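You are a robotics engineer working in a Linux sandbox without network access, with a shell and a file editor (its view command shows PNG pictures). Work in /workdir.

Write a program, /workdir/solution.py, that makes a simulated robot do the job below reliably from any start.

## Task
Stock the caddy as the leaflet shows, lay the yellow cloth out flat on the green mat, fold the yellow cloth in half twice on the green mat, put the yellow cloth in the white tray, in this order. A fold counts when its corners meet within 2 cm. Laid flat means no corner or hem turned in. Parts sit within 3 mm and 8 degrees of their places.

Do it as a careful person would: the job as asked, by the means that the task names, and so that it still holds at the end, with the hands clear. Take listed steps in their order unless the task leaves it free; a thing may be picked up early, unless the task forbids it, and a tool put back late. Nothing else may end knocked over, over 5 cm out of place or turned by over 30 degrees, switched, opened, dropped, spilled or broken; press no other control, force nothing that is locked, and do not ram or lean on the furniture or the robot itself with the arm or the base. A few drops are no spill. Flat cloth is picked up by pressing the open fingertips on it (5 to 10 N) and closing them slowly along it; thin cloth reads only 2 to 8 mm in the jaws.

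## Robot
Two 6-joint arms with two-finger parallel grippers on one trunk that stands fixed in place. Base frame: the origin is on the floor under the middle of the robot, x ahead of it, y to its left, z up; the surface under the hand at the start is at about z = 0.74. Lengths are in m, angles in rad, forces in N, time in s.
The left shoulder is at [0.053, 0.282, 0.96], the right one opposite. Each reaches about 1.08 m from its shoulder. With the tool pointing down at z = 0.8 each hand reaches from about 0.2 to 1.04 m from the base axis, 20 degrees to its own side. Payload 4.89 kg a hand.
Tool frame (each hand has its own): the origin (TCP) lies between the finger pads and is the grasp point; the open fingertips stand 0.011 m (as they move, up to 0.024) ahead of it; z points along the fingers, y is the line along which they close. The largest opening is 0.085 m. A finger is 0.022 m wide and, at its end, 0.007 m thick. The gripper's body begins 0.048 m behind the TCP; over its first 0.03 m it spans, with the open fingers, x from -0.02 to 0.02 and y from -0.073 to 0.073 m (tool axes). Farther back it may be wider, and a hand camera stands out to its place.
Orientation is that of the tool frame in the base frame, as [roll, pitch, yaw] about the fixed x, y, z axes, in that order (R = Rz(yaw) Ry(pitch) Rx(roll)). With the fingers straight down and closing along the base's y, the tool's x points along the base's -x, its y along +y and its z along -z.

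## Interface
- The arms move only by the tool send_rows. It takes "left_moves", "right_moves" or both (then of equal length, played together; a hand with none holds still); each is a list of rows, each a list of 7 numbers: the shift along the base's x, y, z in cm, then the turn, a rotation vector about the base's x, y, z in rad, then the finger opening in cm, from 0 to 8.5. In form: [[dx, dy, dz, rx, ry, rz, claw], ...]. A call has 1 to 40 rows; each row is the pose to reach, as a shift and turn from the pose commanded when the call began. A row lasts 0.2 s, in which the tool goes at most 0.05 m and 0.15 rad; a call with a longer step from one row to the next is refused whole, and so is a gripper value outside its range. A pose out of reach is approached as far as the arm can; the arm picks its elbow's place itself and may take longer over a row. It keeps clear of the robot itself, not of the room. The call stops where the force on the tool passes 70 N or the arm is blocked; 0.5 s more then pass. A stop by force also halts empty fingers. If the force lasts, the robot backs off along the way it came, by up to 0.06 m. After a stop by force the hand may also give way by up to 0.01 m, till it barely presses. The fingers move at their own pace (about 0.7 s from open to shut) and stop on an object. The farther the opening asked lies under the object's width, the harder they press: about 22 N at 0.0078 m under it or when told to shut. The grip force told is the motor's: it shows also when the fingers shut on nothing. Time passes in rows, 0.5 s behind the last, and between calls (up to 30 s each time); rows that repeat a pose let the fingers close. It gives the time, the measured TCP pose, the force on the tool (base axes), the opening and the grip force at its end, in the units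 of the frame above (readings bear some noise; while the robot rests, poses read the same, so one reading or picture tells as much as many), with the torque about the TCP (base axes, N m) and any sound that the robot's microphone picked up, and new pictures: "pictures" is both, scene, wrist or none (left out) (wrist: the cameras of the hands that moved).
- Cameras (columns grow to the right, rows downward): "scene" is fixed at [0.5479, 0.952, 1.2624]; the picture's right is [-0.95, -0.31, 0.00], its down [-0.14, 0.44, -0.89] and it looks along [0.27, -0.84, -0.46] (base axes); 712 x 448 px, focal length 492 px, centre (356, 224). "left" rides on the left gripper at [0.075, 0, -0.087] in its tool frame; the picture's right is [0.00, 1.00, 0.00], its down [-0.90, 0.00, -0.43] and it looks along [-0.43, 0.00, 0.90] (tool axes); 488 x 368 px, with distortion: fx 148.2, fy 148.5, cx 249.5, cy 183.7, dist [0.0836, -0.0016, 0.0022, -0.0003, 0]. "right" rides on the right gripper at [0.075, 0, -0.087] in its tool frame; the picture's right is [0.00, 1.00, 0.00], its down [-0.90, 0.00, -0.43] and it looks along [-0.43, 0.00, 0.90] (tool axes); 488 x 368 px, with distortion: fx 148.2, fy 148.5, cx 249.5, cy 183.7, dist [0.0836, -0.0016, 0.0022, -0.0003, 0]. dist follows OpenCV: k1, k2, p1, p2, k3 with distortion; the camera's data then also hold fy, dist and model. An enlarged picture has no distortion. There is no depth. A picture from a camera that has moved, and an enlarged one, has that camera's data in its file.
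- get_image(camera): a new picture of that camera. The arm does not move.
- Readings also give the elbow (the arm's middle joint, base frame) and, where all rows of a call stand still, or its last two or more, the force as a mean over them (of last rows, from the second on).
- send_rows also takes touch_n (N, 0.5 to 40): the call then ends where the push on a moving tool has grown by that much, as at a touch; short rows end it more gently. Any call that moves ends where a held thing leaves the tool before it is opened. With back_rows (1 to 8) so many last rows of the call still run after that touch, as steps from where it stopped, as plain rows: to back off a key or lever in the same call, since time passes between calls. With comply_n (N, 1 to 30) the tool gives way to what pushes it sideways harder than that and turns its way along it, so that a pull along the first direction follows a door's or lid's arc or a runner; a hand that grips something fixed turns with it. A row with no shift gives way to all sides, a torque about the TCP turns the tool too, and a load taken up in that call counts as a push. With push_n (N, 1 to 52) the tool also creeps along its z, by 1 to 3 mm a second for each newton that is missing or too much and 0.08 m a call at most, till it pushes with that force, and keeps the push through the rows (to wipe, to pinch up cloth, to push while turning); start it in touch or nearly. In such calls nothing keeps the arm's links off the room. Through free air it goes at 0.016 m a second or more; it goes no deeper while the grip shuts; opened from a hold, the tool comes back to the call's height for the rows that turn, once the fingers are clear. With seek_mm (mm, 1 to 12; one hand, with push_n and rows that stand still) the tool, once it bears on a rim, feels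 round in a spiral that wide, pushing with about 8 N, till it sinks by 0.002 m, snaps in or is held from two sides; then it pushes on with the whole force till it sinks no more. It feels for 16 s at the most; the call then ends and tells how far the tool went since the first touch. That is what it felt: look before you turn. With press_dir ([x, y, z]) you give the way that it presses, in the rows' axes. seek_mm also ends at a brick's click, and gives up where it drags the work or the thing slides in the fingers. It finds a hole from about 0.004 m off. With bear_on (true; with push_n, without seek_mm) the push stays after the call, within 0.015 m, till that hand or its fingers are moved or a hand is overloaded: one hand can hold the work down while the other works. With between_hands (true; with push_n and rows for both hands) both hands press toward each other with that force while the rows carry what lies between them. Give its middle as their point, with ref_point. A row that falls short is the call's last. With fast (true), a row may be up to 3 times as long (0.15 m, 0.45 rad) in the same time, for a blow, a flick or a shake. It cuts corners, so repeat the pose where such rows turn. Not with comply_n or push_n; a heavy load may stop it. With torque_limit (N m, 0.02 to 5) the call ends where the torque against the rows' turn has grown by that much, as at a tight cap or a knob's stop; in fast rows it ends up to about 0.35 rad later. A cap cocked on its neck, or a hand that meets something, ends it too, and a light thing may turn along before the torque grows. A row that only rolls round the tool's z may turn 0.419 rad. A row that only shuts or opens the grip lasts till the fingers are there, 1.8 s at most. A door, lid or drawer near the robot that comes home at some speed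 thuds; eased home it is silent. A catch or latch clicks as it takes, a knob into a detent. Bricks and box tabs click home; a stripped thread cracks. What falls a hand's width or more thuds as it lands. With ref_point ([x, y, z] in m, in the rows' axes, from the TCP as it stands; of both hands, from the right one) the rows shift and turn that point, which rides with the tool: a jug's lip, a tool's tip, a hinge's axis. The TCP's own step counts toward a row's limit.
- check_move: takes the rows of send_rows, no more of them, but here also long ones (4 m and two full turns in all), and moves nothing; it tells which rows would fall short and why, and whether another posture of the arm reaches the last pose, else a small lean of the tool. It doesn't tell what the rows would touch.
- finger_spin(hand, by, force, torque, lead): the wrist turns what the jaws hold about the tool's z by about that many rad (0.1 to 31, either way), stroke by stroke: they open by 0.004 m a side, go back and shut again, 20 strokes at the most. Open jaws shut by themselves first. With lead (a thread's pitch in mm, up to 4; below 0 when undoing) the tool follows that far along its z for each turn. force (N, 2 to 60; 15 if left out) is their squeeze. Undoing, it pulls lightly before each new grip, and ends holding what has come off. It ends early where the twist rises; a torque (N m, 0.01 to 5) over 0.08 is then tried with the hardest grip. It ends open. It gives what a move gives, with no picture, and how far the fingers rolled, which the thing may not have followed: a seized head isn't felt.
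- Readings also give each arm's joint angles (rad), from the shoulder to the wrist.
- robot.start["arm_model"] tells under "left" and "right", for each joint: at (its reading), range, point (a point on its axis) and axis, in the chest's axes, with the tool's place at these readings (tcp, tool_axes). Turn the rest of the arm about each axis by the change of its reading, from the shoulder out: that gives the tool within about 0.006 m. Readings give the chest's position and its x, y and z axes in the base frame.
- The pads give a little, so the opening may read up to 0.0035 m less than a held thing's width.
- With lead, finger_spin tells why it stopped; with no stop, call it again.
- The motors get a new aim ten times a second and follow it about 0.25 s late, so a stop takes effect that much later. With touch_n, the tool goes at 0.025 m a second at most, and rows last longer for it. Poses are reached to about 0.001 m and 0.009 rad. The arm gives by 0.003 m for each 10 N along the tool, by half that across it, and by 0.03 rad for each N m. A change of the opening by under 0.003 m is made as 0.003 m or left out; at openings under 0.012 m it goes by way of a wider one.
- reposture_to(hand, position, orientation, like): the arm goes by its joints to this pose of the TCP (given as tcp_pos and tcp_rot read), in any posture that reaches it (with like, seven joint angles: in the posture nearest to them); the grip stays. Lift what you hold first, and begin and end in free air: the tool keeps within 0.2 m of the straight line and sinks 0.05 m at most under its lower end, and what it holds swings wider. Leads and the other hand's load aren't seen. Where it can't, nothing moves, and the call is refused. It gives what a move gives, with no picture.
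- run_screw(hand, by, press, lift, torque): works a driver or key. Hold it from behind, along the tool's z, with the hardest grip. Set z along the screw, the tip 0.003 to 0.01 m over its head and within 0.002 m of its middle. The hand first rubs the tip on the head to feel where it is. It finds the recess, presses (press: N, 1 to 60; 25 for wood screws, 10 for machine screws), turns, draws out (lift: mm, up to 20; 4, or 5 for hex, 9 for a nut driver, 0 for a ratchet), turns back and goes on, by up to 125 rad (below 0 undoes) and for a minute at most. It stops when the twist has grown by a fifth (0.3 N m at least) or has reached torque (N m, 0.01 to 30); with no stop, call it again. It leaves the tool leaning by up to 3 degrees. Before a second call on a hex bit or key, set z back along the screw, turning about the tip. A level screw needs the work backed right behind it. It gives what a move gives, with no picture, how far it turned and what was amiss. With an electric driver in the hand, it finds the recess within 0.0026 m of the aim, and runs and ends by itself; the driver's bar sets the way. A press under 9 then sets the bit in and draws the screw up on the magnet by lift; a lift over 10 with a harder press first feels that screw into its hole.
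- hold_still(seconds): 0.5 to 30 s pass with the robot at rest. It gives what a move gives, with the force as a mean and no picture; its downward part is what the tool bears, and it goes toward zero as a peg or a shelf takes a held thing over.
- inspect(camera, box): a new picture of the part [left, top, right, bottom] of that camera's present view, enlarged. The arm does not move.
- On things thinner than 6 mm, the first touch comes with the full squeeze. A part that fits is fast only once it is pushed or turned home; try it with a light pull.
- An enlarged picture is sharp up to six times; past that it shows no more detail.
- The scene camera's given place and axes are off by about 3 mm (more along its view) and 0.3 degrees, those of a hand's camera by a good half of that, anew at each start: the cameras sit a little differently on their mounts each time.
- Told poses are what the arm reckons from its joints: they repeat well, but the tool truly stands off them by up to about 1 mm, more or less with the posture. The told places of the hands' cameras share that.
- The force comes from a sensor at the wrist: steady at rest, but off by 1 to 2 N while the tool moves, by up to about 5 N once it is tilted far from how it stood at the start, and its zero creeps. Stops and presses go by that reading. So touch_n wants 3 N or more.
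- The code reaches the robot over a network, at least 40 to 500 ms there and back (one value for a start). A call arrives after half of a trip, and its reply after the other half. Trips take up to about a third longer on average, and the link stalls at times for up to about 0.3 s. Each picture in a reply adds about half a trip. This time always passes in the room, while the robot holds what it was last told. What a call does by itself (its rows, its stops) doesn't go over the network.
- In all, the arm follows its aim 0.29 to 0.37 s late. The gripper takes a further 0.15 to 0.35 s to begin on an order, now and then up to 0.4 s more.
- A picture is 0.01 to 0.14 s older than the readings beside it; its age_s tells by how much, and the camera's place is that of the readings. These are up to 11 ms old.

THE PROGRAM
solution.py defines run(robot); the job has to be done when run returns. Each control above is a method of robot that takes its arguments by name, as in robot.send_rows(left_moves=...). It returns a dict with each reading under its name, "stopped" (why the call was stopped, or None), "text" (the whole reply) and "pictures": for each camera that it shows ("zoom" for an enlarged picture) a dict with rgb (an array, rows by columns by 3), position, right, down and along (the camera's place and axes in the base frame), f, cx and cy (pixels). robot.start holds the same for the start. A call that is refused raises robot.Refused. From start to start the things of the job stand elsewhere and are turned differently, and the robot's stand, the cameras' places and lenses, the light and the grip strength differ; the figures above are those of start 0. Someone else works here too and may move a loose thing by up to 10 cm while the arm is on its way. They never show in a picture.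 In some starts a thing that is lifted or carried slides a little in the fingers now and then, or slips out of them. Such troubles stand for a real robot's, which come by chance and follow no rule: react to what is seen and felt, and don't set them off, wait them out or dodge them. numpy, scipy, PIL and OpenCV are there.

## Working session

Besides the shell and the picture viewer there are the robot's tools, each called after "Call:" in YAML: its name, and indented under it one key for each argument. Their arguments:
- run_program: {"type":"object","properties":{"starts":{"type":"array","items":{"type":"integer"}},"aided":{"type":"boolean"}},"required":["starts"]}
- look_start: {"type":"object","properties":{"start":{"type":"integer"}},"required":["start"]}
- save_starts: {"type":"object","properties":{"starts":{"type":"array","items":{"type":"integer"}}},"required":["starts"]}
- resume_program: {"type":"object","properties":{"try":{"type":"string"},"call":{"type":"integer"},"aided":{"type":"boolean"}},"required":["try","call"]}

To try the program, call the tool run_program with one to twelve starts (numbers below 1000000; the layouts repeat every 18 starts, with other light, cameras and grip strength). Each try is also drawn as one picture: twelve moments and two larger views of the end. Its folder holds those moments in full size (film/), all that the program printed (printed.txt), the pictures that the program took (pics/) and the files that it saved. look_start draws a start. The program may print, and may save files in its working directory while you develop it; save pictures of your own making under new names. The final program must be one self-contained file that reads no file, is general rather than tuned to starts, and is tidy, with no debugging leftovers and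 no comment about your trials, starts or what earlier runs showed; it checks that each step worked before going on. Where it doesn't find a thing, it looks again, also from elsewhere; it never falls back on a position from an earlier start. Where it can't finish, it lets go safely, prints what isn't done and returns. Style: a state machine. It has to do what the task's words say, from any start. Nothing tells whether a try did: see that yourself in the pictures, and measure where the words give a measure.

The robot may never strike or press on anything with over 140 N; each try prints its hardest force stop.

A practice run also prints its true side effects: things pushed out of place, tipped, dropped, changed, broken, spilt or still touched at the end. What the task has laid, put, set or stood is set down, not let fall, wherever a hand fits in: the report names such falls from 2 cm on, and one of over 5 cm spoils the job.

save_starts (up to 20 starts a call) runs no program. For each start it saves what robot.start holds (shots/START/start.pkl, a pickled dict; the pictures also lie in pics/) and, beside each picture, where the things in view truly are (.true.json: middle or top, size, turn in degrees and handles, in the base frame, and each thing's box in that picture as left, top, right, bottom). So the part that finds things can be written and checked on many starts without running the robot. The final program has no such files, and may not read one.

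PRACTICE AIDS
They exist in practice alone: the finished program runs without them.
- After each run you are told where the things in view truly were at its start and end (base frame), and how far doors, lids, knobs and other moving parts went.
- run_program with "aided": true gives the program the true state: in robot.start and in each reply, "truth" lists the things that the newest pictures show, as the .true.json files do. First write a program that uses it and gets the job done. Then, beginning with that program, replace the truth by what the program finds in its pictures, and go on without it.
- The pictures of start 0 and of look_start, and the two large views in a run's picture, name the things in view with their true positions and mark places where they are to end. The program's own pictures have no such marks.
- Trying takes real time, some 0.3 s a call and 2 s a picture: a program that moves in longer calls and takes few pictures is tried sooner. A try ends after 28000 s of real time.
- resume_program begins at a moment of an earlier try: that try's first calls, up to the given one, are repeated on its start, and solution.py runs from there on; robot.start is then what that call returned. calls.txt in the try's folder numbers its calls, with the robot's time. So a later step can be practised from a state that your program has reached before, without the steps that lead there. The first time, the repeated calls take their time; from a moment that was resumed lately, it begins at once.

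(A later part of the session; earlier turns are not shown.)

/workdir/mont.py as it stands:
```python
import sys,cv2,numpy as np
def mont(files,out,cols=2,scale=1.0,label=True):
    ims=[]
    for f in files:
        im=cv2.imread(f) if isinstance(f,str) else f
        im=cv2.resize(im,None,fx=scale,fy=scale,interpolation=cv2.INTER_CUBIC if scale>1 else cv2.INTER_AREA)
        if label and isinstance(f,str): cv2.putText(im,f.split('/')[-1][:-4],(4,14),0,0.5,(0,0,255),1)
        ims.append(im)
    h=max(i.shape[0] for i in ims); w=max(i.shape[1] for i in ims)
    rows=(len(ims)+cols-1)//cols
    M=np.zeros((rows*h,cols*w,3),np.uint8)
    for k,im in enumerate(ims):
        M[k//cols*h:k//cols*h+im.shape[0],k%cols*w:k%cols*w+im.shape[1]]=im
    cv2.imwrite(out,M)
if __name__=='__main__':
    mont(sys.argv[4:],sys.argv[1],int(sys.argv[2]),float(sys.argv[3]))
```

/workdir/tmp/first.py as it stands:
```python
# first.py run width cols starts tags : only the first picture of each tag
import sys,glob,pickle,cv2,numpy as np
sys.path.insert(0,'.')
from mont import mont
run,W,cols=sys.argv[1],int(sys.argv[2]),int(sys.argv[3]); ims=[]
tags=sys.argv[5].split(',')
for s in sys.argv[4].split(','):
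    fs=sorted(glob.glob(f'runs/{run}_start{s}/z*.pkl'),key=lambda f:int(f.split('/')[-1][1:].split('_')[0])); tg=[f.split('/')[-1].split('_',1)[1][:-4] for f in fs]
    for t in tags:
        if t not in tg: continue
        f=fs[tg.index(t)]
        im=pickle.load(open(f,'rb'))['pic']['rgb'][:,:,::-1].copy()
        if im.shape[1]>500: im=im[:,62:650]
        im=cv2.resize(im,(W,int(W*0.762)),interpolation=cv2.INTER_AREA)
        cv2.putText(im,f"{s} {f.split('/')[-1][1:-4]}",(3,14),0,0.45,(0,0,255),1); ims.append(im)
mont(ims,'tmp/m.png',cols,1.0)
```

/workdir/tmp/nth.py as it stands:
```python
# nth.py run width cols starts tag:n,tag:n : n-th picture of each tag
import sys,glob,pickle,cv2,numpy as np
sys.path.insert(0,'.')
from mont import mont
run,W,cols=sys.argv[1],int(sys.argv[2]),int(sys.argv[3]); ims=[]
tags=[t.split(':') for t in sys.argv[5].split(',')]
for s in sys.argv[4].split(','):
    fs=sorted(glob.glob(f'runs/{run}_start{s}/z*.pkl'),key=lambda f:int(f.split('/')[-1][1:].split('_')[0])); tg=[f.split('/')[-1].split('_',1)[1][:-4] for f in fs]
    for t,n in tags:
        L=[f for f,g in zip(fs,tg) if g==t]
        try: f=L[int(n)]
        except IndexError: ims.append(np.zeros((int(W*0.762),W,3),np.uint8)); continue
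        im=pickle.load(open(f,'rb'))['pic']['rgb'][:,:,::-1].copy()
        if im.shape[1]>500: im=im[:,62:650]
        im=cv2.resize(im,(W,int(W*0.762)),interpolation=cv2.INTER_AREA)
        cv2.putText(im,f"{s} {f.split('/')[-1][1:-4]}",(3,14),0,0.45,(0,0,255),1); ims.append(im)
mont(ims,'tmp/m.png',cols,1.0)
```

```bash
cd /workdir; S=12,13,14,15,16,17,2,3,10,5,7,9; python3 tr.py 046 $S x | cut -c1-330; python3 tmp/hb.py 046 $S; python3 tmp/fa.py 046 $S; python3 tmp/first.py 046 380 5 $S flat
```

```text
12 
     H2.9 w035 (75a118,59a112,56a112,56a104,53a102,52a93,48a87,44a80)y8a80b1/32 T15 (42a71)y-13a71b5/26 T20 (33a73)y-1a73b3/28 T20 FLAT fold1=6 T25/27 fold2=8 tray=13
13 
     H3.9 w029 (98a58,85a46,81a52,62a79,46a96,38a100)y2a100b4/34 T15 (65a116,66a107,66a103,63a102,60a103,59a94,57a87,53a81,48a79,43a75)y5a75b3/29 T15 (0a66)y0a66b2/23 F:third_corner:open 
     H-1.7 w024 (99a83,86a86,77a76,68a57,56a57,42a61,33a58,22a63)y3a63b4/35 (94a79,86a81,70a102,64a89,53a85,47a77,38a74)y1a74b3/34 T20 (58a99,58a98,57a97,54a92,50a89,46a84)y4a84b2/24 T20 (36a48,40a49,37a70)y-1a70b3/27 T97 F:third_corner:open
14 
     H1.1 w024 (92a117,79a117,69a110,57a108,56a99,52a91,47a88,43a84)y8a84b1/35 T16 (69a111,68a109,66a103,62a99,61a93,57a87,54a82,48a79,44a76)y-4a76b3/29 T16 (46a153,44a141,43a147,44a150,44a105,44a95)y-16a95b3/28 T16 FLAT fold1=16 T28/24 fold2=7 tray=15
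15 
     H1.1 w024 (93a97,82a97,69a103,60a96,52a87,50a80,44a78)y4a78b2/34 T15 (66a113,68a107,66a102,63a94,61a87,57a82,52a80,47a75,43a73)y0a73b3/28 T15 (51a96,49a95,49a89,48a84,48a83,47a80,43a77)y-10a77b4/28 T15 FLAT fold1=4 T24/24 fold2=29 F:check_folds:should 
     H-0.1 w024 (88a117,76a112,71a107,60a103,56a96,52a89,49a82,43a80)y6a80b2/35 T15 (71a137,69a139,69a131,65a124,62a119,61a112,58a104,54a99,51a92,47a86,42a82)y6a82b3/29 T15 (48a112,49a102,49a101,49a97,49a96,48a94,47a95,47a93,47a89,46a84)y-13a84b3/28 T21 FLAT fold1=36 F:fold_twice:should
16 
     H0.2 w117 (93a75,70a84,49a84,42a82)y11a82b1/32 T75 (77a126,66a127,62a120,56a107,53a101,55a81,50a83,47a77,42a76)y7a76b2/34 T21 (71a112,72a108,70a104,68a97,63a93,57a87,52a85,48a79,43a76)y-1a76b3/29 T21 F:third_corner:short 
     H-0.8 w024 (82a55,77a83,67a80,51a72,43a77)y14a77b2/34 T21 (74a83,72a83,68a84,64a85,61a85,57a86,53a86,46a90)y-2a90b3/29 T21 F:third_corner:short
17 
     H5.6 w036 (29a67,18a83)y4a83b4/22 F:first_corner:bunched 
     H-0.6 w02 (11a116)y5a116b1/21 F:first_corner:bunched
2 
     H0.9 w029 (81a72,92a31,70a51,44a79)y9a79b1/33 T19 (74a100,73a104,71a100,67a94,58a89,52a86,44a80)y6a80b2/27 T19 (51a92,51a92,49a91,49a89,48a88,47a86,46a82)y-11a82b3/28 T16 FLAT fold1=30 F:fold_twice:should 
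     H1.0 w019 (97a78,89a69,77a71,61a78,54a81,49a78,42a80)y7a80b2/36 T19 (82a118,81a116,77a109,69a107,62a107,60a106,57a102,53a100,49a97,45a95)y9a95b2/29 T19 (48a103,48a110,47a112,43a120,40a117,35a126,26a140,16a126)y-16a126b1/25 F:third_corner:open
3 
     H0.3 w024 (88a115,76a108,63a105,60a99,57a89,51a81,44a77)y4a77b2/34 T16 (58a101,59a99,56a85,51a84,47a86,42a82)y-9a82b2/26 T20 (58a57,59a57,59a56,58a56,56a52,55a50,53a51,45a59,39a63,29a62,19a61)y-28a61b7/26 F:third_corner:open 
     H3.6 w024 (85a121,73a107,65a93,62a88,57a83,48a78,42a77)y7a77b3/34 T16 (23a77)y-20a77b3/27 T20 (32a72)y-6a72b3/28 T16 FLAT fold1=6 T24/24 fold2=12 tray=10
10 
     H2.3 w039 (8a54)y11a54b1/23 F:first_corner:bunched 
     H-0.5 w023 (101a90,80a96,71a92,65a85,54a81,43a81)y10a81b2/36 T21 (74a95,74a95,72a98,68a95,64a95,61a96,60a93,53a92,49a92,46a93)y-0a93b1/29 T21 F:third_corner:short
5 
     H0.9 w023 (89a124,77a107,61a108,57a99,54a97,51a91,46a89)y9a89b1/35 T13 (67a115,68a110,67a107,68a105,66a99,64a95,61a87,55a81,49a78,45a73)y-4a73b3/30 T17 F:third_corner:short 
     H-0.9 w023 (98a64,86a54,83a71,72a69,52a67,39a67)y4a67b5/36 T20 (67a95,67a96,63a95,60a89,55a87,48a83,43a83)y-4a83b2/27 T17 (56a80,56a83,53a82,48a82,43a82)y-13a82b4/28 T17 FLAT fold1=10 T23/23 fold2=13 tray=10
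7 
     H1.1 w026 (88a57,70a58,62a51,57a51,57a59,38a69)y10a69b4/34 T19 (61a94,61a90,59a86,54a81,49a78,45a74)y-2a74b3/25 T16 (55a100,53a100,52a97,50a94,48a94,47a93,45a92)y-11a92b2/28 T19 FLAT fold1=11 T26/26 fold2=12 tray=16
9 
     H0.7 w023 (99a117,81a105,70a101,63a94,54a89,48a82,38a78)y-0a78b2/34 T20 (64a100,66a90,66a84,60a84,57a83,55a80,51a80,46a79,44a75)y2a75b2/29 T17 (47a82,47a83,45a80)y1a80b3/28 T17 FLAT fold1=3 T23/23 fold2=9 tray=25
12 [ 0.82 -0.02] sec first(o42 y-115 h128,95) tip y-114 h(128,95) b0.88 | thi first(o33 y3 h125,-225) tip y6 h(125,-225) b-0.96 | [293, 294, 296, 296, 413, 421]
14 [ 0.82 -0.07] sec first(o69 y-101 h120,101) tip y28 h(221,153) b0.44 | thi first(o46 y-22 h126,-224) tip y-90 h(170,-268) b-0.69 | [294, 294, 297, 299, 417, 420]
15 [ 0.82 -0.02] sec first(o66 y-97 h113,107) tip y24 h(214,152) b0.46 | thi first(o51 y-13 h126,-224) tip y-76 h(164,-264) b-0.73 | [297, 297, 297, 300, 421, 421]
15 [ 0.82 -0.02] sec first(o71 y-80 h119,102) tip y82 h(245,153) b0.24 | thi first(o48 y-23 h126,-224) tip y-110 h(182,-275) b-0.62 | [292, 293, 294, 299, 416, 417]
2 [ 0.82 -0.02] sec first(o74 y-66 h129,95) tip y78 h(224,145) b0.25 | thi first(o51 y-15 h125,-224) tip y-84 h(165,-262) b-0.70 | [294, 296, 297, 297, 417, 420]
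3 [ 0.82 -0.07] sec first(o23 y-131 h123,99) tip y-134 h(123,99) b1.00 | thi first(o32 y4 h126,-224) tip y6 h(126,-224) b-0.96 | [293, 294, 296, 297, 412, 422]
5 [ 0.87 -0.07] sec first(o67 y-81 h127,96) tip y27 h(201,150) b0.46 | thi first(o56 y-26 h126,-224) tip y-61 h(159,-257) b-0.76 | [293, 295, 296, 298, 414, 421]
7 [ 0.87 -0.02] sec first(o61 y-70 h118,103) tip y6 h(170,145) b0.57 | thi first(o55 y-18 h125,-224) tip y-93 h(171,-267) b-0.67 | [292, 295, 296, 297, 416, 419]
9 [0.87 0.03] sec first(o64 y-111 h115,106) tip y-6 h(204,153) b0.57 | thi first(o47 y-14 h126,-224) tip y-24 h(137,-238) b-0.86 | [296, 297, 298, 298, 419, 422]
12 len294 tofar144 drift-0.6 len296 tofar148 drift0.4 | top-bottom near [-2.  0.  6.] far [-2. -1.  4.] ['0.0025', '0.0025'] SPAN F 0.2777
14 len294 tofar147 drift0.8 len297 tofar148 drift1.2 | top-bottom near [-9. 13. -2.] far [-4.  0.  2.] ['0.0024', '0.0024'] SPAN F 0.2792
15 len300 tofar147 drift-1.2 len297 tofar146 drift-0.9 | top-bottom near [-2. -1.  0.] far [-4.  0.  2.] ['0.0024', '0.0024'] SPAN F 0.2792
15 len299 tofar143 drift0.5 len292 tofar146 drift-0.9 | top-bottom near [-26. -24.  -5.] far [-17.  -1.  -1.] ['0.0024', '0.0024'] SPAN F 0.2778
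2 len297 tofar146 drift-0.5 len294 tofar144 drift-0.1 | top-bottom near [ 6.  1. 13.] far [ 12. -28.   0.] ['0.0026', '0.0026'] SPAN F 0.2758
3 len296 tofar148 drift-0.6 len297 tofar147 drift-0.8 | top-bottom near [4. 3. 3.] far [4. 0. 3.] ['0.0024', '0.0024'] SPAN F 0.2773
5 len293 tofar147 drift1.4 len298 tofar149 drift0.3 | top-bottom near [-1.  4.  9.] far [1. 2. 2.] ['0.002', '0.0023'] SPAN F 0.2786
7 len295 tofar148 drift-0.4 len297 tofar147 drift-0.8 | top-bottom near [-9.  4.  5.] far [-3.  0.  2.] ['0.0026', '0.0026'] SPAN F 0.2771
9 len297 tofar147 drift1.0 len298 tofar147 drift0.8 | top-bottom near [-3. -1.  0.] far [-1.  0.  2.] ['0.0023', '0.0023'] SPAN F 0.2784
```

View /workdir/tmp/m.png

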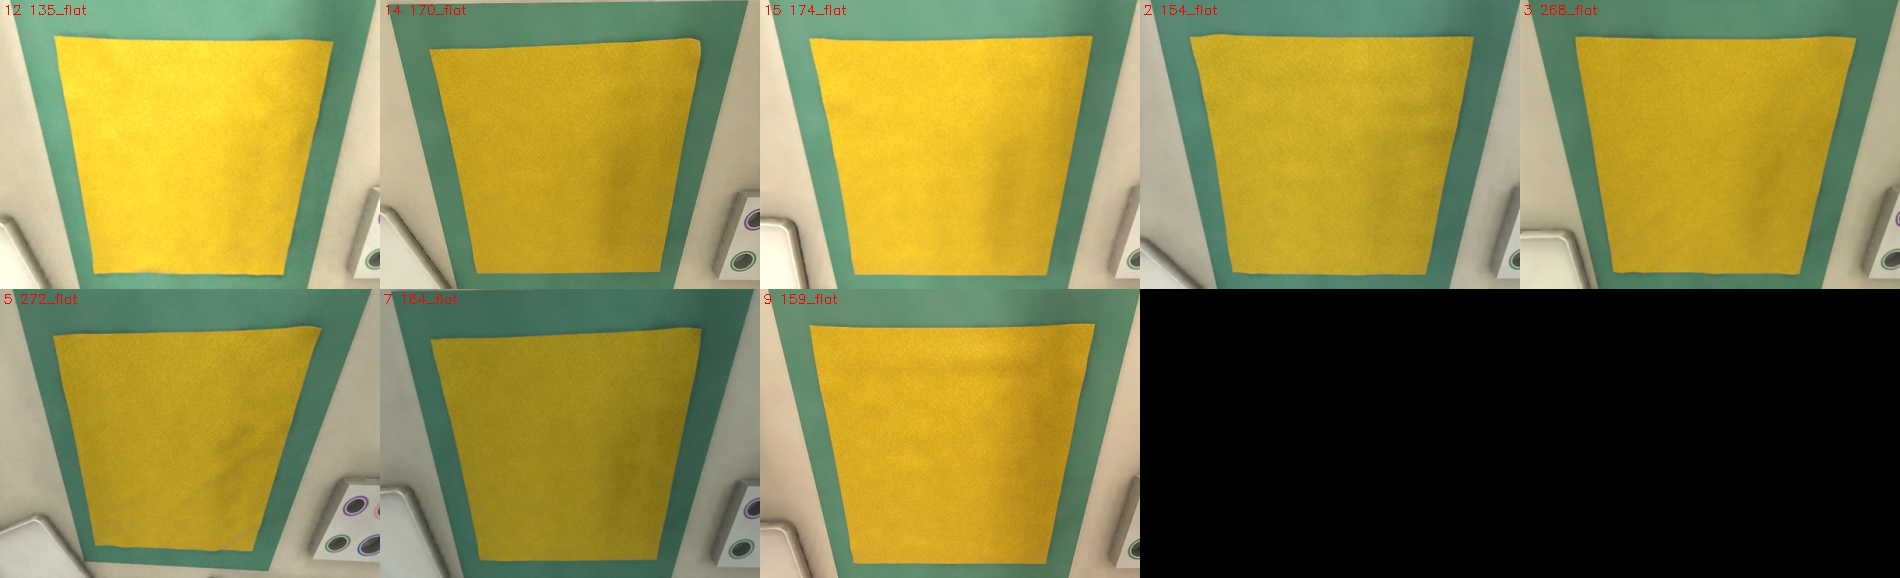

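```bash
cd /workdir && for s in 16 10 5; do grep -B3 -m1 "FAIL third" runs/046_start$s/log.txt | cut -c1-400; done; for s in 15 2 9 7 14; do echo == $s; grep -E "^(RES|SHEET|OVER|TOWGRIP|INTRAY|EDGE .*right.*|SPAN F|PINCH.*left)" runs/046_start$s/log.txt | head -17 | cut -c1-200; done; python3 tmp/nth.py 046 380 5 15,2,9 fold1:0,grip:3,grip:4,fold2:0,tray:0
```

```text
  #148 zoom scene hangright
   cloth [256, 278, 281, 295, 387, 397] [[0.754, -0.225, 1.093], [0.757, 0.031, 1.09], [0.782, 0.022, 0.796], [0.759, -0.257, 0.817]] 0.1 1.093
  #149 t=267.0 l:[0.8834, -0.0273, 0.8793] F[-0.2, 0.1, -0.4] w0.0021 g23.0 r:[0.7002, -0.2081, 0.8656] F[1.8, 0.7, 0.5] w0.0021 g22.9 left hand out of reach, approached as far as the arm can: row 20 (row 20: joint 3 at its end (1 is at the shoulder); short by 0.026 m and 0.07 rad)
FAIL third_corner the left hand fell short
  #140 zoom scene hangright
   cloth [261, 281, 283, 296, 379, 412] [[0.76, -0.275, 0.817], [0.752, -0.226, 1.096], [0.755, 0.035, 1.089], [0.781, 0.004, 0.796]] 0.09 1.096
  #141 t=262.6 l:[0.8873, -0.021, 0.88] F[-1.7, -1.7, 0.0] w0.0021 g20.8 r:[0.6987, -0.2067, 0.8654] F[0.0, 1.0, -0.7] w0.0021 g20.9 left hand out of reach, approached as far as the arm can: row 20 (row 20: joint 3 at its end (1 is at the shoulder); short by 0.026 m and 0.07 rad)
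FAIL third_corner the left hand fell short
  #123 zoom scene hangright
   cloth [273, 286, 287, 296, 397, 411] [[0.751, -0.232, 1.092], [0.751, 0.041, 1.082], [0.768, 0.021, 0.787], [0.76, -0.265, 0.808]] 0.09 1.092
  #124 t=197.9 l:[0.9004, -0.0111, 0.8777] F[-1.7, -1.4, -0.8] w0.0013 g39.7 r:[0.6966, -0.2059, 0.8656] F[0.2, 0.6, 0.6] w0.0017 g39.9 left hand out of reach, approached as far as the arm can: row 20 (row 20: joint 3 at its end (1 is at the shoulder); short by 0.024 m and 0.07 rad)
FAIL third_corner the left hand fell short
== 15
EDGE {'right': 0.0015} 1.45 0.0094
RES flat [297, 297, 297, 300, 421, 421] [[0.668, -0.171, 0.743], [0.965, -0.171, 0.743], [0.966, 0.126, 0.743], [0.666, 0.126, 0.743]] 1.0 0.746
SHEET Sheet([ 0.819 -0.021] L[296. 300. 296. 294.] a[90, 93, 87, 82] g[0.3 2.3 1.9 3.3] r0.8)
PINCH {'left': 0.0024, 'right': 0.0024}
SPAN F 0.2792
RES fold1 [2, 4, 292, 294, 296, 298] [[0.871, 0.07, 0.743], [0.867, 0.07, 0.745], [0.573, 0.068, 0.732], [0.575, 0.069, 0.732]] 0.52 0.751
SHEET Sheet([ 0.724 -0.002] L[149. 297. 146. 294.] a[83, 90, 93, 88] g[1.4 2.9 3.8 1.6] r0.6)
OVER [0.0195 0.0172]
EDGE {'left': 0.0024, 'right': 0.0024} 1.1 0.0
RES fold2 [2, 3, 26, 27, 28, 29] [[0.867, 0.071, 0.743], [0.865, 0.07, 0.745], [0.894, 0.073, 0.743], [0.893, 0.074, 0.744]] 0.29 0.759
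SHEET Sheet([ 0.817 -0.   ] L[152. 162. 151. 158.] a[85, 92, 89, 90] g[1.8 2.2 2.7 0.6] r0.4)
EDGE {'right': 0.0015} 1.45 0.008
RES flat [292, 293, 294, 299, 416, 417] [[0.961, 0.138, 0.743], [0.968, -0.156, 0.743], [0.676, -0.167, 0.743], [0.662, 0.126, 0.743]] 1.0 0.747
SHEET Sheet([ 0.819 -0.011] L[294. 298. 294. 295.] a[97, 88, 95, 87] g[1.5 3.7 4.7 0.6] r1.2)
PINCH {'left': 0.0024, 'right': 0.0024}
SPAN F 0.2778
RES fold1 [17, 36, 270, 287, 296, 314] [[0.564, 0.053, 0.738], [0.86, 0.068, 0.745], [0.877, 0.069, 0.746], [0.59, 0.077, 0.743]] 0.53 0.756
== 2
EDGE {'right': 0.0019} 1.45 0.0099
RES flat [294, 296, 297, 297, 417, 420] [[0.669, -0.171, 0.743], [0.963, -0.174, 0.743], [0.965, 0.123, 0.743], [0.668, 0.125, 0.743]] 1.0 0.746
SHEET Sheet([ 0.818 -0.025] L[295. 295. 292. 297.] a[99, 93, 93, 88] g[3.8 2.1 1.6 0.6] r0.8)
PINCH {'left': 0.0026, 'right': 0.0026}
SPAN F 0.2758
RES fold1 [14, 30, 276, 283, 288, 295] [[0.858, 0.084, 0.743], [0.87, 0.056, 0.743], [0.583, 0.068, 0.727], [0.577, 0.067, 0.714]] 0.51 0.756
SHEET Sheet([0.724 0.001] L[158. 283. 145. 296.] a[80, 100, 101, 91] g[ 1.6 11.2  4.3  5. ] r2.2)
OVER [0.0083 0.0217]
EDGE {'right': 0.0019} 1.45 0.0106
== 9
EDGE {'right': 0.0017} 1.45 0.0098
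RES flat [296, 297, 298, 298, 419, 422] [[0.716, -0.12, 0.743], [1.014, -0.124, 0.743], [1.014, 0.174, 0.743], [0.717, 0.176, 0.743]] 1.0 0.747
SHEET Sheet([0.866 0.028] L[296. 295. 295. 294.] a[91, 92, 89, 91] g[0.4 1.6 0.6 1. ] r0.5)
PINCH {'left': 0.0023, 'right': 0.0023}
SPAN F 0.2784
RES fold1 [2, 3, 293, 294, 296, 297] [[0.92, 0.122, 0.743], [0.919, 0.122, 0.745], [0.623, 0.118, 0.733], [0.626, 0.119, 0.733]] 0.51 0.753
SHEET Sheet([0.773 0.05 ] L[149. 296. 147. 296.] a[80, 94, 97, 91] g[1.6 3.8 4.  3.9] r0.5)
OVER [0.019  0.0181]
EDGE {'left': 0.0023, 'right': 0.0023} 1.1 0.0
RES fold2 [1, 4, 6, 7, 9, 9] [[0.917, 0.122, 0.743], [0.917, 0.122, 0.744], [0.922, 0.125, 0.746], [0.924, 0.124, 0.749]] 0.27 0.757
SHEET Sheet([0.852 0.052] L[151. 150. 150. 147.] a[87, 87, 87, 88] g[2.2 1.7 2.  0.5] r0.5)
TOWGRIP 0.0043 0.42
RES grip [2, 4, 4, 14, 15, 16] [[0.913, 0.121, 0.743], [0.912, 0.121, 0.745], [0.915, 0.121, 0.747], [0.901, 0.114, 0.749]] 0.21 0.771
RES tow [3, 5, 8, 22, 23, 26] [[0.953, -0.242, 0.745], [0.955, -0.244, 0.747], [0.96, -0.242, 0.748], [0.968, -0.262, 0.751]] 0.22 0.781
RES let [3, 5, 8, 21, 22, 25] [[0.95, -0.24, 0.745], [0.952, -0.242, 0.747], [0.957, -0.241, 0.748], [0.963, -0.261, 0.751]] 0.25 0.776
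RES pat [3, 5, 8, 21, 21, 24] [[0.95, -0.24, 0.745], [0.952, -0.242, 0.747], [0.957, -0.24, 0.748], [0.962, -0.26, 0.751]] 0.26 0.77
RES tray [3, 5, 8, 21, 21, 25] [[0.95, -0.24, 0.745], [0.952, -0.242, 0.747], [0.957, -0.24, 0.748], [0.963, -0.26, 0.751]] 0.26 0.771
== 7
EDGE {'right': 0.0016} 1.45 0.011
RES flat [292, 295, 296, 297, 416, 419] [[0.72, -0.173, 0.743], [1.017, -0.166, 0.743], [1.009, 0.13, 0.744], [0.714, 0.119, 0.749]] 1.0 0.749
SHEET Sheet([ 0.865 -0.021] L[295. 297. 294. 297.] a[90, 90, 97, 89] g[2.7 1.6 3.9 0.8] r0.6)
PINCH {'left': 0.0026, 'right': 0.0026}
SPAN F 0.2771
RES fold1 [4, 11, 285, 288, 293, 296] [[0.918, 0.07, 0.743], [0.915, 0.07, 0.745], [0.622, 0.067, 0.73], [0.631, 0.063, 0.725]] 0.51 0.749
SHEET Sheet([ 0.77  -0.005] L[149. 292. 148. 293.] a[84, 91, 95, 95] g[1.7 3.3 4.6 4. ] r0.7)
OVER [0.0185 0.0188]
EDGE {'left': 0.0026, 'right': 0.0026} 1.1 0.0
RES fold2 [4, 5, 7, 10, 10, 12] [[0.915, 0.069, 0.743], [0.912, 0.069, 0.745], [0.919, 0.07, 0.746], [0.915, 0.065, 0.754]] 0.27 0.757
SHEET Sheet([ 0.845 -0.004] L[149. 150. 151. 148.] a[85, 94, 88, 87] g[0.8 2.5 1.8 1. ] r0.4)
TOWGRIP 0.0038 0.34
RES grip [3, 8, 9, 12, 14, 16] [[0.909, 0.069, 0.743], [0.907, 0.069, 0.745], [0.915, 0.064, 0.746], [0.908, 0.058, 0.754]] 0.24 0.769
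RES tow [2, 7, 9, 14, 16, 18] [[0.96, -0.255, 0.745], [0.962, -0.254, 0.746], [0.968, -0.252, 0.749], [0.97, -0.263, 0.757]] 0.24 0.77
RES let [2, 8, 9, 14, 16, 17] [[0.96, -0.255, 0.745], [0.961, -0.254, 0.746], [0.968, -0.252, 0.748], [0.97, -0.263, 0.756]] 0.26 0.774
RES pat [2, 8, 9, 14, 16, 16] [[0.96, -0.255, 0.745], [0.961, -0.254, 0.746], [0.968, -0.252, 0.748], [0.969, -0.263, 0.756]] 0.26 0.764
RES tray [2, 8, 9, 14, 16, 16] [[0.96, -0.255, 0.745], [0.961, -0.254, 0.746], [0.968, -0.252, 0.748], [0.969, -0.263, 0.756]] 0.26 0.765
== 14
EDGE {'right': 0.0016} 1.45 0.01
RES flat [294, 294, 297, 299, 417, 420] [[0.668, -0.22, 0.743], [0.965, -0.214, 0.743], [0.957, 0.085, 0.743], [0.663, 0.074, 0.743]] 1.0 0.749
SHEET Sheet([ 0.812 -0.065] L[298. 299. 294. 296.] a[92, 89, 92, 87] g[1.6 1.8 4.6 1.6] r0.6)
PINCH {'left': 0.0024, 'right': 0.0024}
SPAN F 0.2792
RES fold1 [4, 16, 287, 291, 296, 300] [[0.87, 0.023, 0.743], [0.866, 0.023, 0.745], [0.57, 0.02, 0.738], [0.579, 0.007, 0.74]] 0.5 0.751
SHEET Sheet([ 0.72  -0.049] L[148. 299. 148. 293.] a[83, 94, 91, 91] g[2.8 2.9 3.1 2.3] r0.5)
OVER [0.0226 0.0165]
EDGE {'left': 0.0028, 'right': 0.0024} 1.1 0.0
RES fold2 [2, 2, 3, 4, 5, 7] [[0.869, 0.023, 0.743], [0.867, 0.023, 0.744], [0.866, 0.024, 0.746], [0.864, 0.022, 0.748]] 0.26 0.754
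SHEET Sheet([ 0.793 -0.048] L[149. 148. 150. 148.] a[84, 90, 88, 88] g[0.5 1.7 2.1 1.9] r0.5)
TOWGRIP 0.0052 0.32
RES grip [2, 6, 7, 8, 11, 13] [[0.864, 0.021, 0.743], [0.863, 0.02, 0.745], [0.862, 0.014, 0.746], [0.856, 0.012, 0.748]] 0.24 0.774
RES tow [2, 9, 9, 11, 14, 15] [[0.896, -0.335, 0.745], [0.897, -0.334, 0.747], [0.906, -0.333, 0.748], [0.908, -0.342, 0.75]] 0.24 0.773
RES let [2, 9, 9, 11, 14, 15] [[0.895, -0.332, 0.745], [0.897, -0.331, 0.746], [0.906, -0.331, 0.748], [0.907, -0.34, 0.75]] 0.26 0.773
RES pat [2, 9, 9, 11, 14, 15] [[0.895, -0.332, 0.745], [0.897, -0.331, 0.746], [0.906, -0.331, 0.748], [0.907, -0.34, 0.75]] 0.26 0.763
RES tray [2, 9, 9, 11, 14, 15] [[0.895, -0.332, 0.745], [0.897, -0.331, 0.746], [0.906, -0.331, 0.748], [0.907, -0.34, 0.75]] 0.26 0.763
```

View /workdir/tmp/m.png

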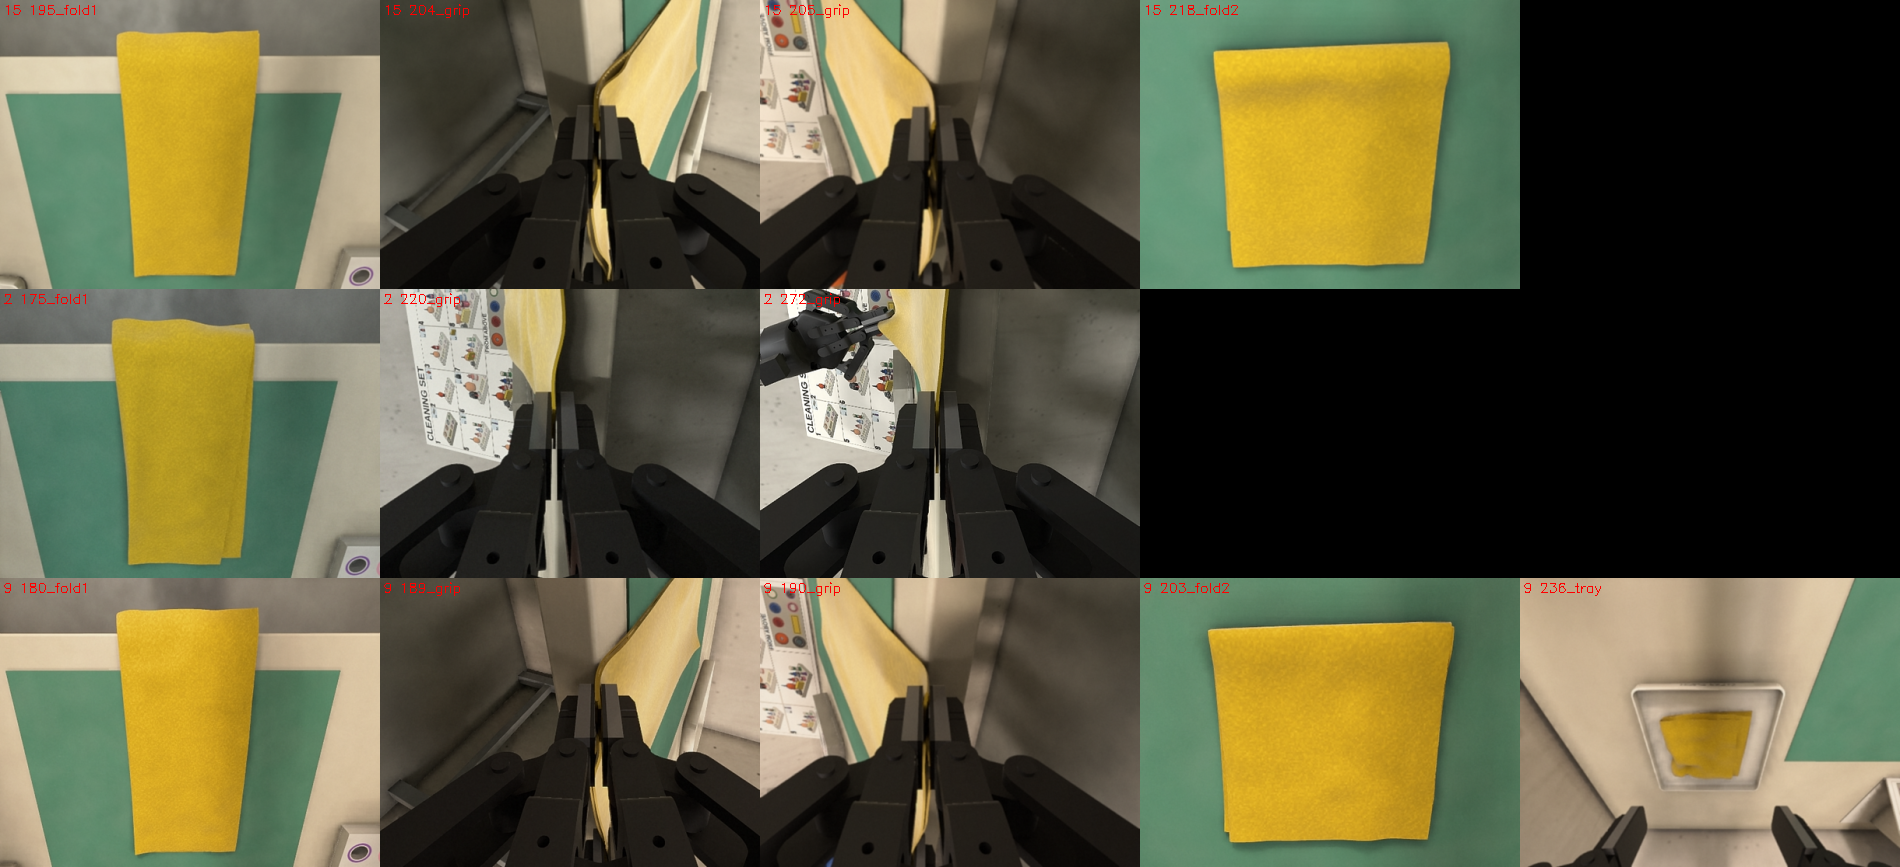

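```bash
cd /workdir && python3 tmp/nth.py 046 380 5 9,7,3,5,12 fold2:0,towgrip:0,tow:0,let:0,pat:0; awk '/STATE fold_twice/{f=1} f{print} /STATE check_folds/{if(f) exit}' runs/046_start15/log.txt | tail -9 | cut -c1-230;  awk '/STATE put_away/{f=1} f{print} /TOWGRIP/{if(f) exit}' runs/046_start9/log.txt | cut -c1-200; awk '/STATE put_away/{f=1} f{print} /TOWGRIP/{if(f) exit}' runs/046_start3/log.txt | cut -c1-200; for s in 3 5 12; do grep -E "RES (fold2|grip|tow|tray)" runs/046_start$s/log.txt; done
```

```text
EDGE {'left': 0.0024, 'right': 0.0024} 1.1 0.0
  #207 t=317.4 l:[0.6044, 0.0593, 0.8389] F[1.7, 0.8, 0.8] w0.0024 g40.6 r:[0.6043, -0.0641, 0.8384] F[-1.8, 0.0, -0.1] w0.0024 g41.0
  #208 t=319.1 l:[0.683, 0.059, 0.8894] F[0.7, 0.2, 0.1] w0.0024 g41.1 r:[0.6835, -0.0646, 0.8889] F[-0.3, 1.3, -0.3] w0.0024 g40.6
  #209 t=320.9 l:[0.7636, 0.0602, 0.8802] F[0.1, -0.5, 0.2] w0.0024 g40.5 r:[0.7643, -0.063, 0.8805] F[-0.4, 1.2, -0.9] w0.0024 g40.7
  #210 t=322.6 l:[0.8175, 0.0604, 0.8149] F[-0.1, 0.1, -0.6] w0.0024 g40.9 r:[0.8192, -0.0625, 0.8145] F[-0.9, 1.8, -0.4] w0.0024 g41.3
  #211 t=324.2 l:[0.8445, 0.0613, 0.7784] F[-1.4, -0.7, 2.8] w0.0024 g41.3 r:[0.846, -0.0625, 0.778] F[-1.0, 2.0, 2.2] w0.0024 g41.2
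  #212 t=326.0 l:[0.8521, 0.0609, 0.7774] F[0.2, -0.4, -0.6] w0.0177 g0.0 r:[0.8544, -0.0626, 0.7772] F[-0.4, 1.2, 0.2] w0.0183 g0.0
  #213 t=329.0 l:[0.8828, 0.0608, 0.8465] F[0.0, -0.6, -0.9] w0.0177 g0.0 r:[0.884, -0.0625, 0.8474] F[-0.1, 0.8, -0.4] w0.0183 g0.1
STATE check_folds 329.0
STATE put_away 360.1
  #213 t=366.7 r:[0.7986, -0.0052, 0.757] F[-0.6, -0.1, 0.4] w0.0825 g0.1
  #214 t=368.0 r:[0.7984, -0.004, 0.7636] F[-0.9, -0.7, 0.2] w0.0604 g0.6
  #215 t=369.8 r:[0.7987, -0.0053, 0.7664] F[-0.1, -0.7, 1.8] w0.0403 g0.9
  #216 t=371.8 r:[0.7992, -0.0056, 0.768] F[0.4, -1.3, 3.7] w0.0211 g1.6
  #217 t=373.0 r:[0.7984, -0.0047, 0.7682] F[0.6, -1.9, 4.9] w0.0119 g1.9
  #218 t=375.2 r:[0.7982, -0.0042, 0.7682] F[0.8, -0.5, 5.9] w0.0043 g41.8
  #219 t=376.5 r:[0.7983, -0.0043, 0.7681] F[-1.9, 0.5, 8.0] w0.0043 g41.4
  #220 zoom right towgrip
   cloth [2, 4, 4, 14, 15, 16] [[0.913, 0.121, 0.743], [0.912, 0.121, 0.745], [0.915, 0.121, 0.747], [0.901, 0.114, 0.749]] 0.21 0.771
TOWGRIP 0.0043 0.42
STATE put_away 544.3
  #316 t=550.6 r:[0.74, -0.1083, 0.7571] F[0.6, -0.3, 0.4] w0.0824 g0.0
  #317 t=551.8 r:[0.74, -0.1086, 0.7629] F[0.5, -0.8, 1.1] w0.0604 g0.8
  #318 t=553.6 r:[0.7406, -0.1072, 0.7675] F[-0.9, 0.5, 2.8] w0.036 g0.0
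  #319 t=555.4 r:[0.7409, -0.1084, 0.7681] F[2.0, -1.5, 5.1] w0.0248 g1.1
  #320 t=557.2 r:[0.7406, -0.1089, 0.7686] F[2.6, -2.1, 7.1] w0.0112 g2.5
  #321 t=559.1 r:[0.7408, -0.1084, 0.7682] F[2.9, -3.2, 9.4] w0.0032 g42.6
  #322 t=560.3 r:[0.7408, -0.1082, 0.7682] F[4.3, -4.5, 11.2] w0.0032 g41.9
  #323 zoom right towgrip
   cloth [2, 2, 4, 9, 11, 12] [[0.864, 0.017, 0.744], [0.865, 0.015, 0.745], [0.865, 0.014, 0.747], [0.855, 0.019, 0.743]] 0.22 0.781
TOWGRIP 0.0032 0.34
RES fold2 [2, 3, 3, 10, 11, 12] [[0.87, 0.017, 0.744], [0.869, 0.019, 0.746], [0.87, 0.017, 0.747], [0.859, 0.019, 0.743]] 0.27 0.758
RES grip [2, 2, 4, 9, 11, 12] [[0.864, 0.017, 0.744], [0.865, 0.015, 0.745], [0.865, 0.014, 0.747], [0.855, 0.019, 0.743]] 0.22 0.781
RES tow [3, 3, 4, 7, 8, 10] [[0.935, -0.303, 0.746], [0.937, -0.301, 0.747], [0.936, -0.304, 0.749], [0.933, -0.31, 0.745]] 0.22 0.781
RES tray [4, 4, 5, 6, 7, 10] [[0.932, -0.303, 0.746], [0.935, -0.301, 0.747], [0.934, -0.305, 0.749], [0.93, -0.309, 0.745]] 0.25 0.767
RES fold2 [4, 5, 9, 11, 11, 13] [[0.919, 0.022, 0.745], [0.917, 0.022, 0.749], [0.915, 0.02, 0.753], [0.908, 0.024, 0.743]] 0.25 0.762
RES grip [4, 4, 8, 10, 11, 13] [[0.914, 0.021, 0.745], [0.913, 0.018, 0.748], [0.911, 0.016, 0.751], [0.905, 0.024, 0.743]] 0.23 0.772
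RES tow [5, 7, 9, 9, 9, 11] [[0.987, -0.308, 0.747], [0.991, -0.309, 0.75], [0.988, -0.314, 0.753], [0.984, -0.316, 0.745]] 0.23 0.777
RES tray [4, 6, 8, 8, 10, 10] [[0.979, -0.307, 0.749], [0.983, -0.308, 0.75], [0.982, -0.313, 0.754], [0.977, -0.314, 0.745]] 0.25 0.769
RES fold2 [2, 3, 3, 5, 6, 8] [[0.862, 0.072, 0.747], [0.864, 0.073, 0.745], [0.865, 0.072, 0.743], [0.86, 0.072, 0.749]] 0.27 0.759
RES grip [3, 7, 7, 9, 11, 13] [[0.858, 0.065, 0.747], [0.859, 0.072, 0.746], [0.86, 0.073, 0.743], [0.851, 0.065, 0.748]] 0.24 0.77
RES tow [2, 7, 9, 9, 13, 13] [[0.922, -0.294, 0.749], [0.915, -0.292, 0.748], [0.914, -0.293, 0.746], [0.922, -0.303, 0.75]] 0.25 0.771
RES tray [3, 8, 8, 9, 13, 13] [[0.922, -0.294, 0.749], [0.915, -0.291, 0.748], [0.914, -0.293, 0.746], [0.922, -0.302, 0.75]] 0.25 0.767
```

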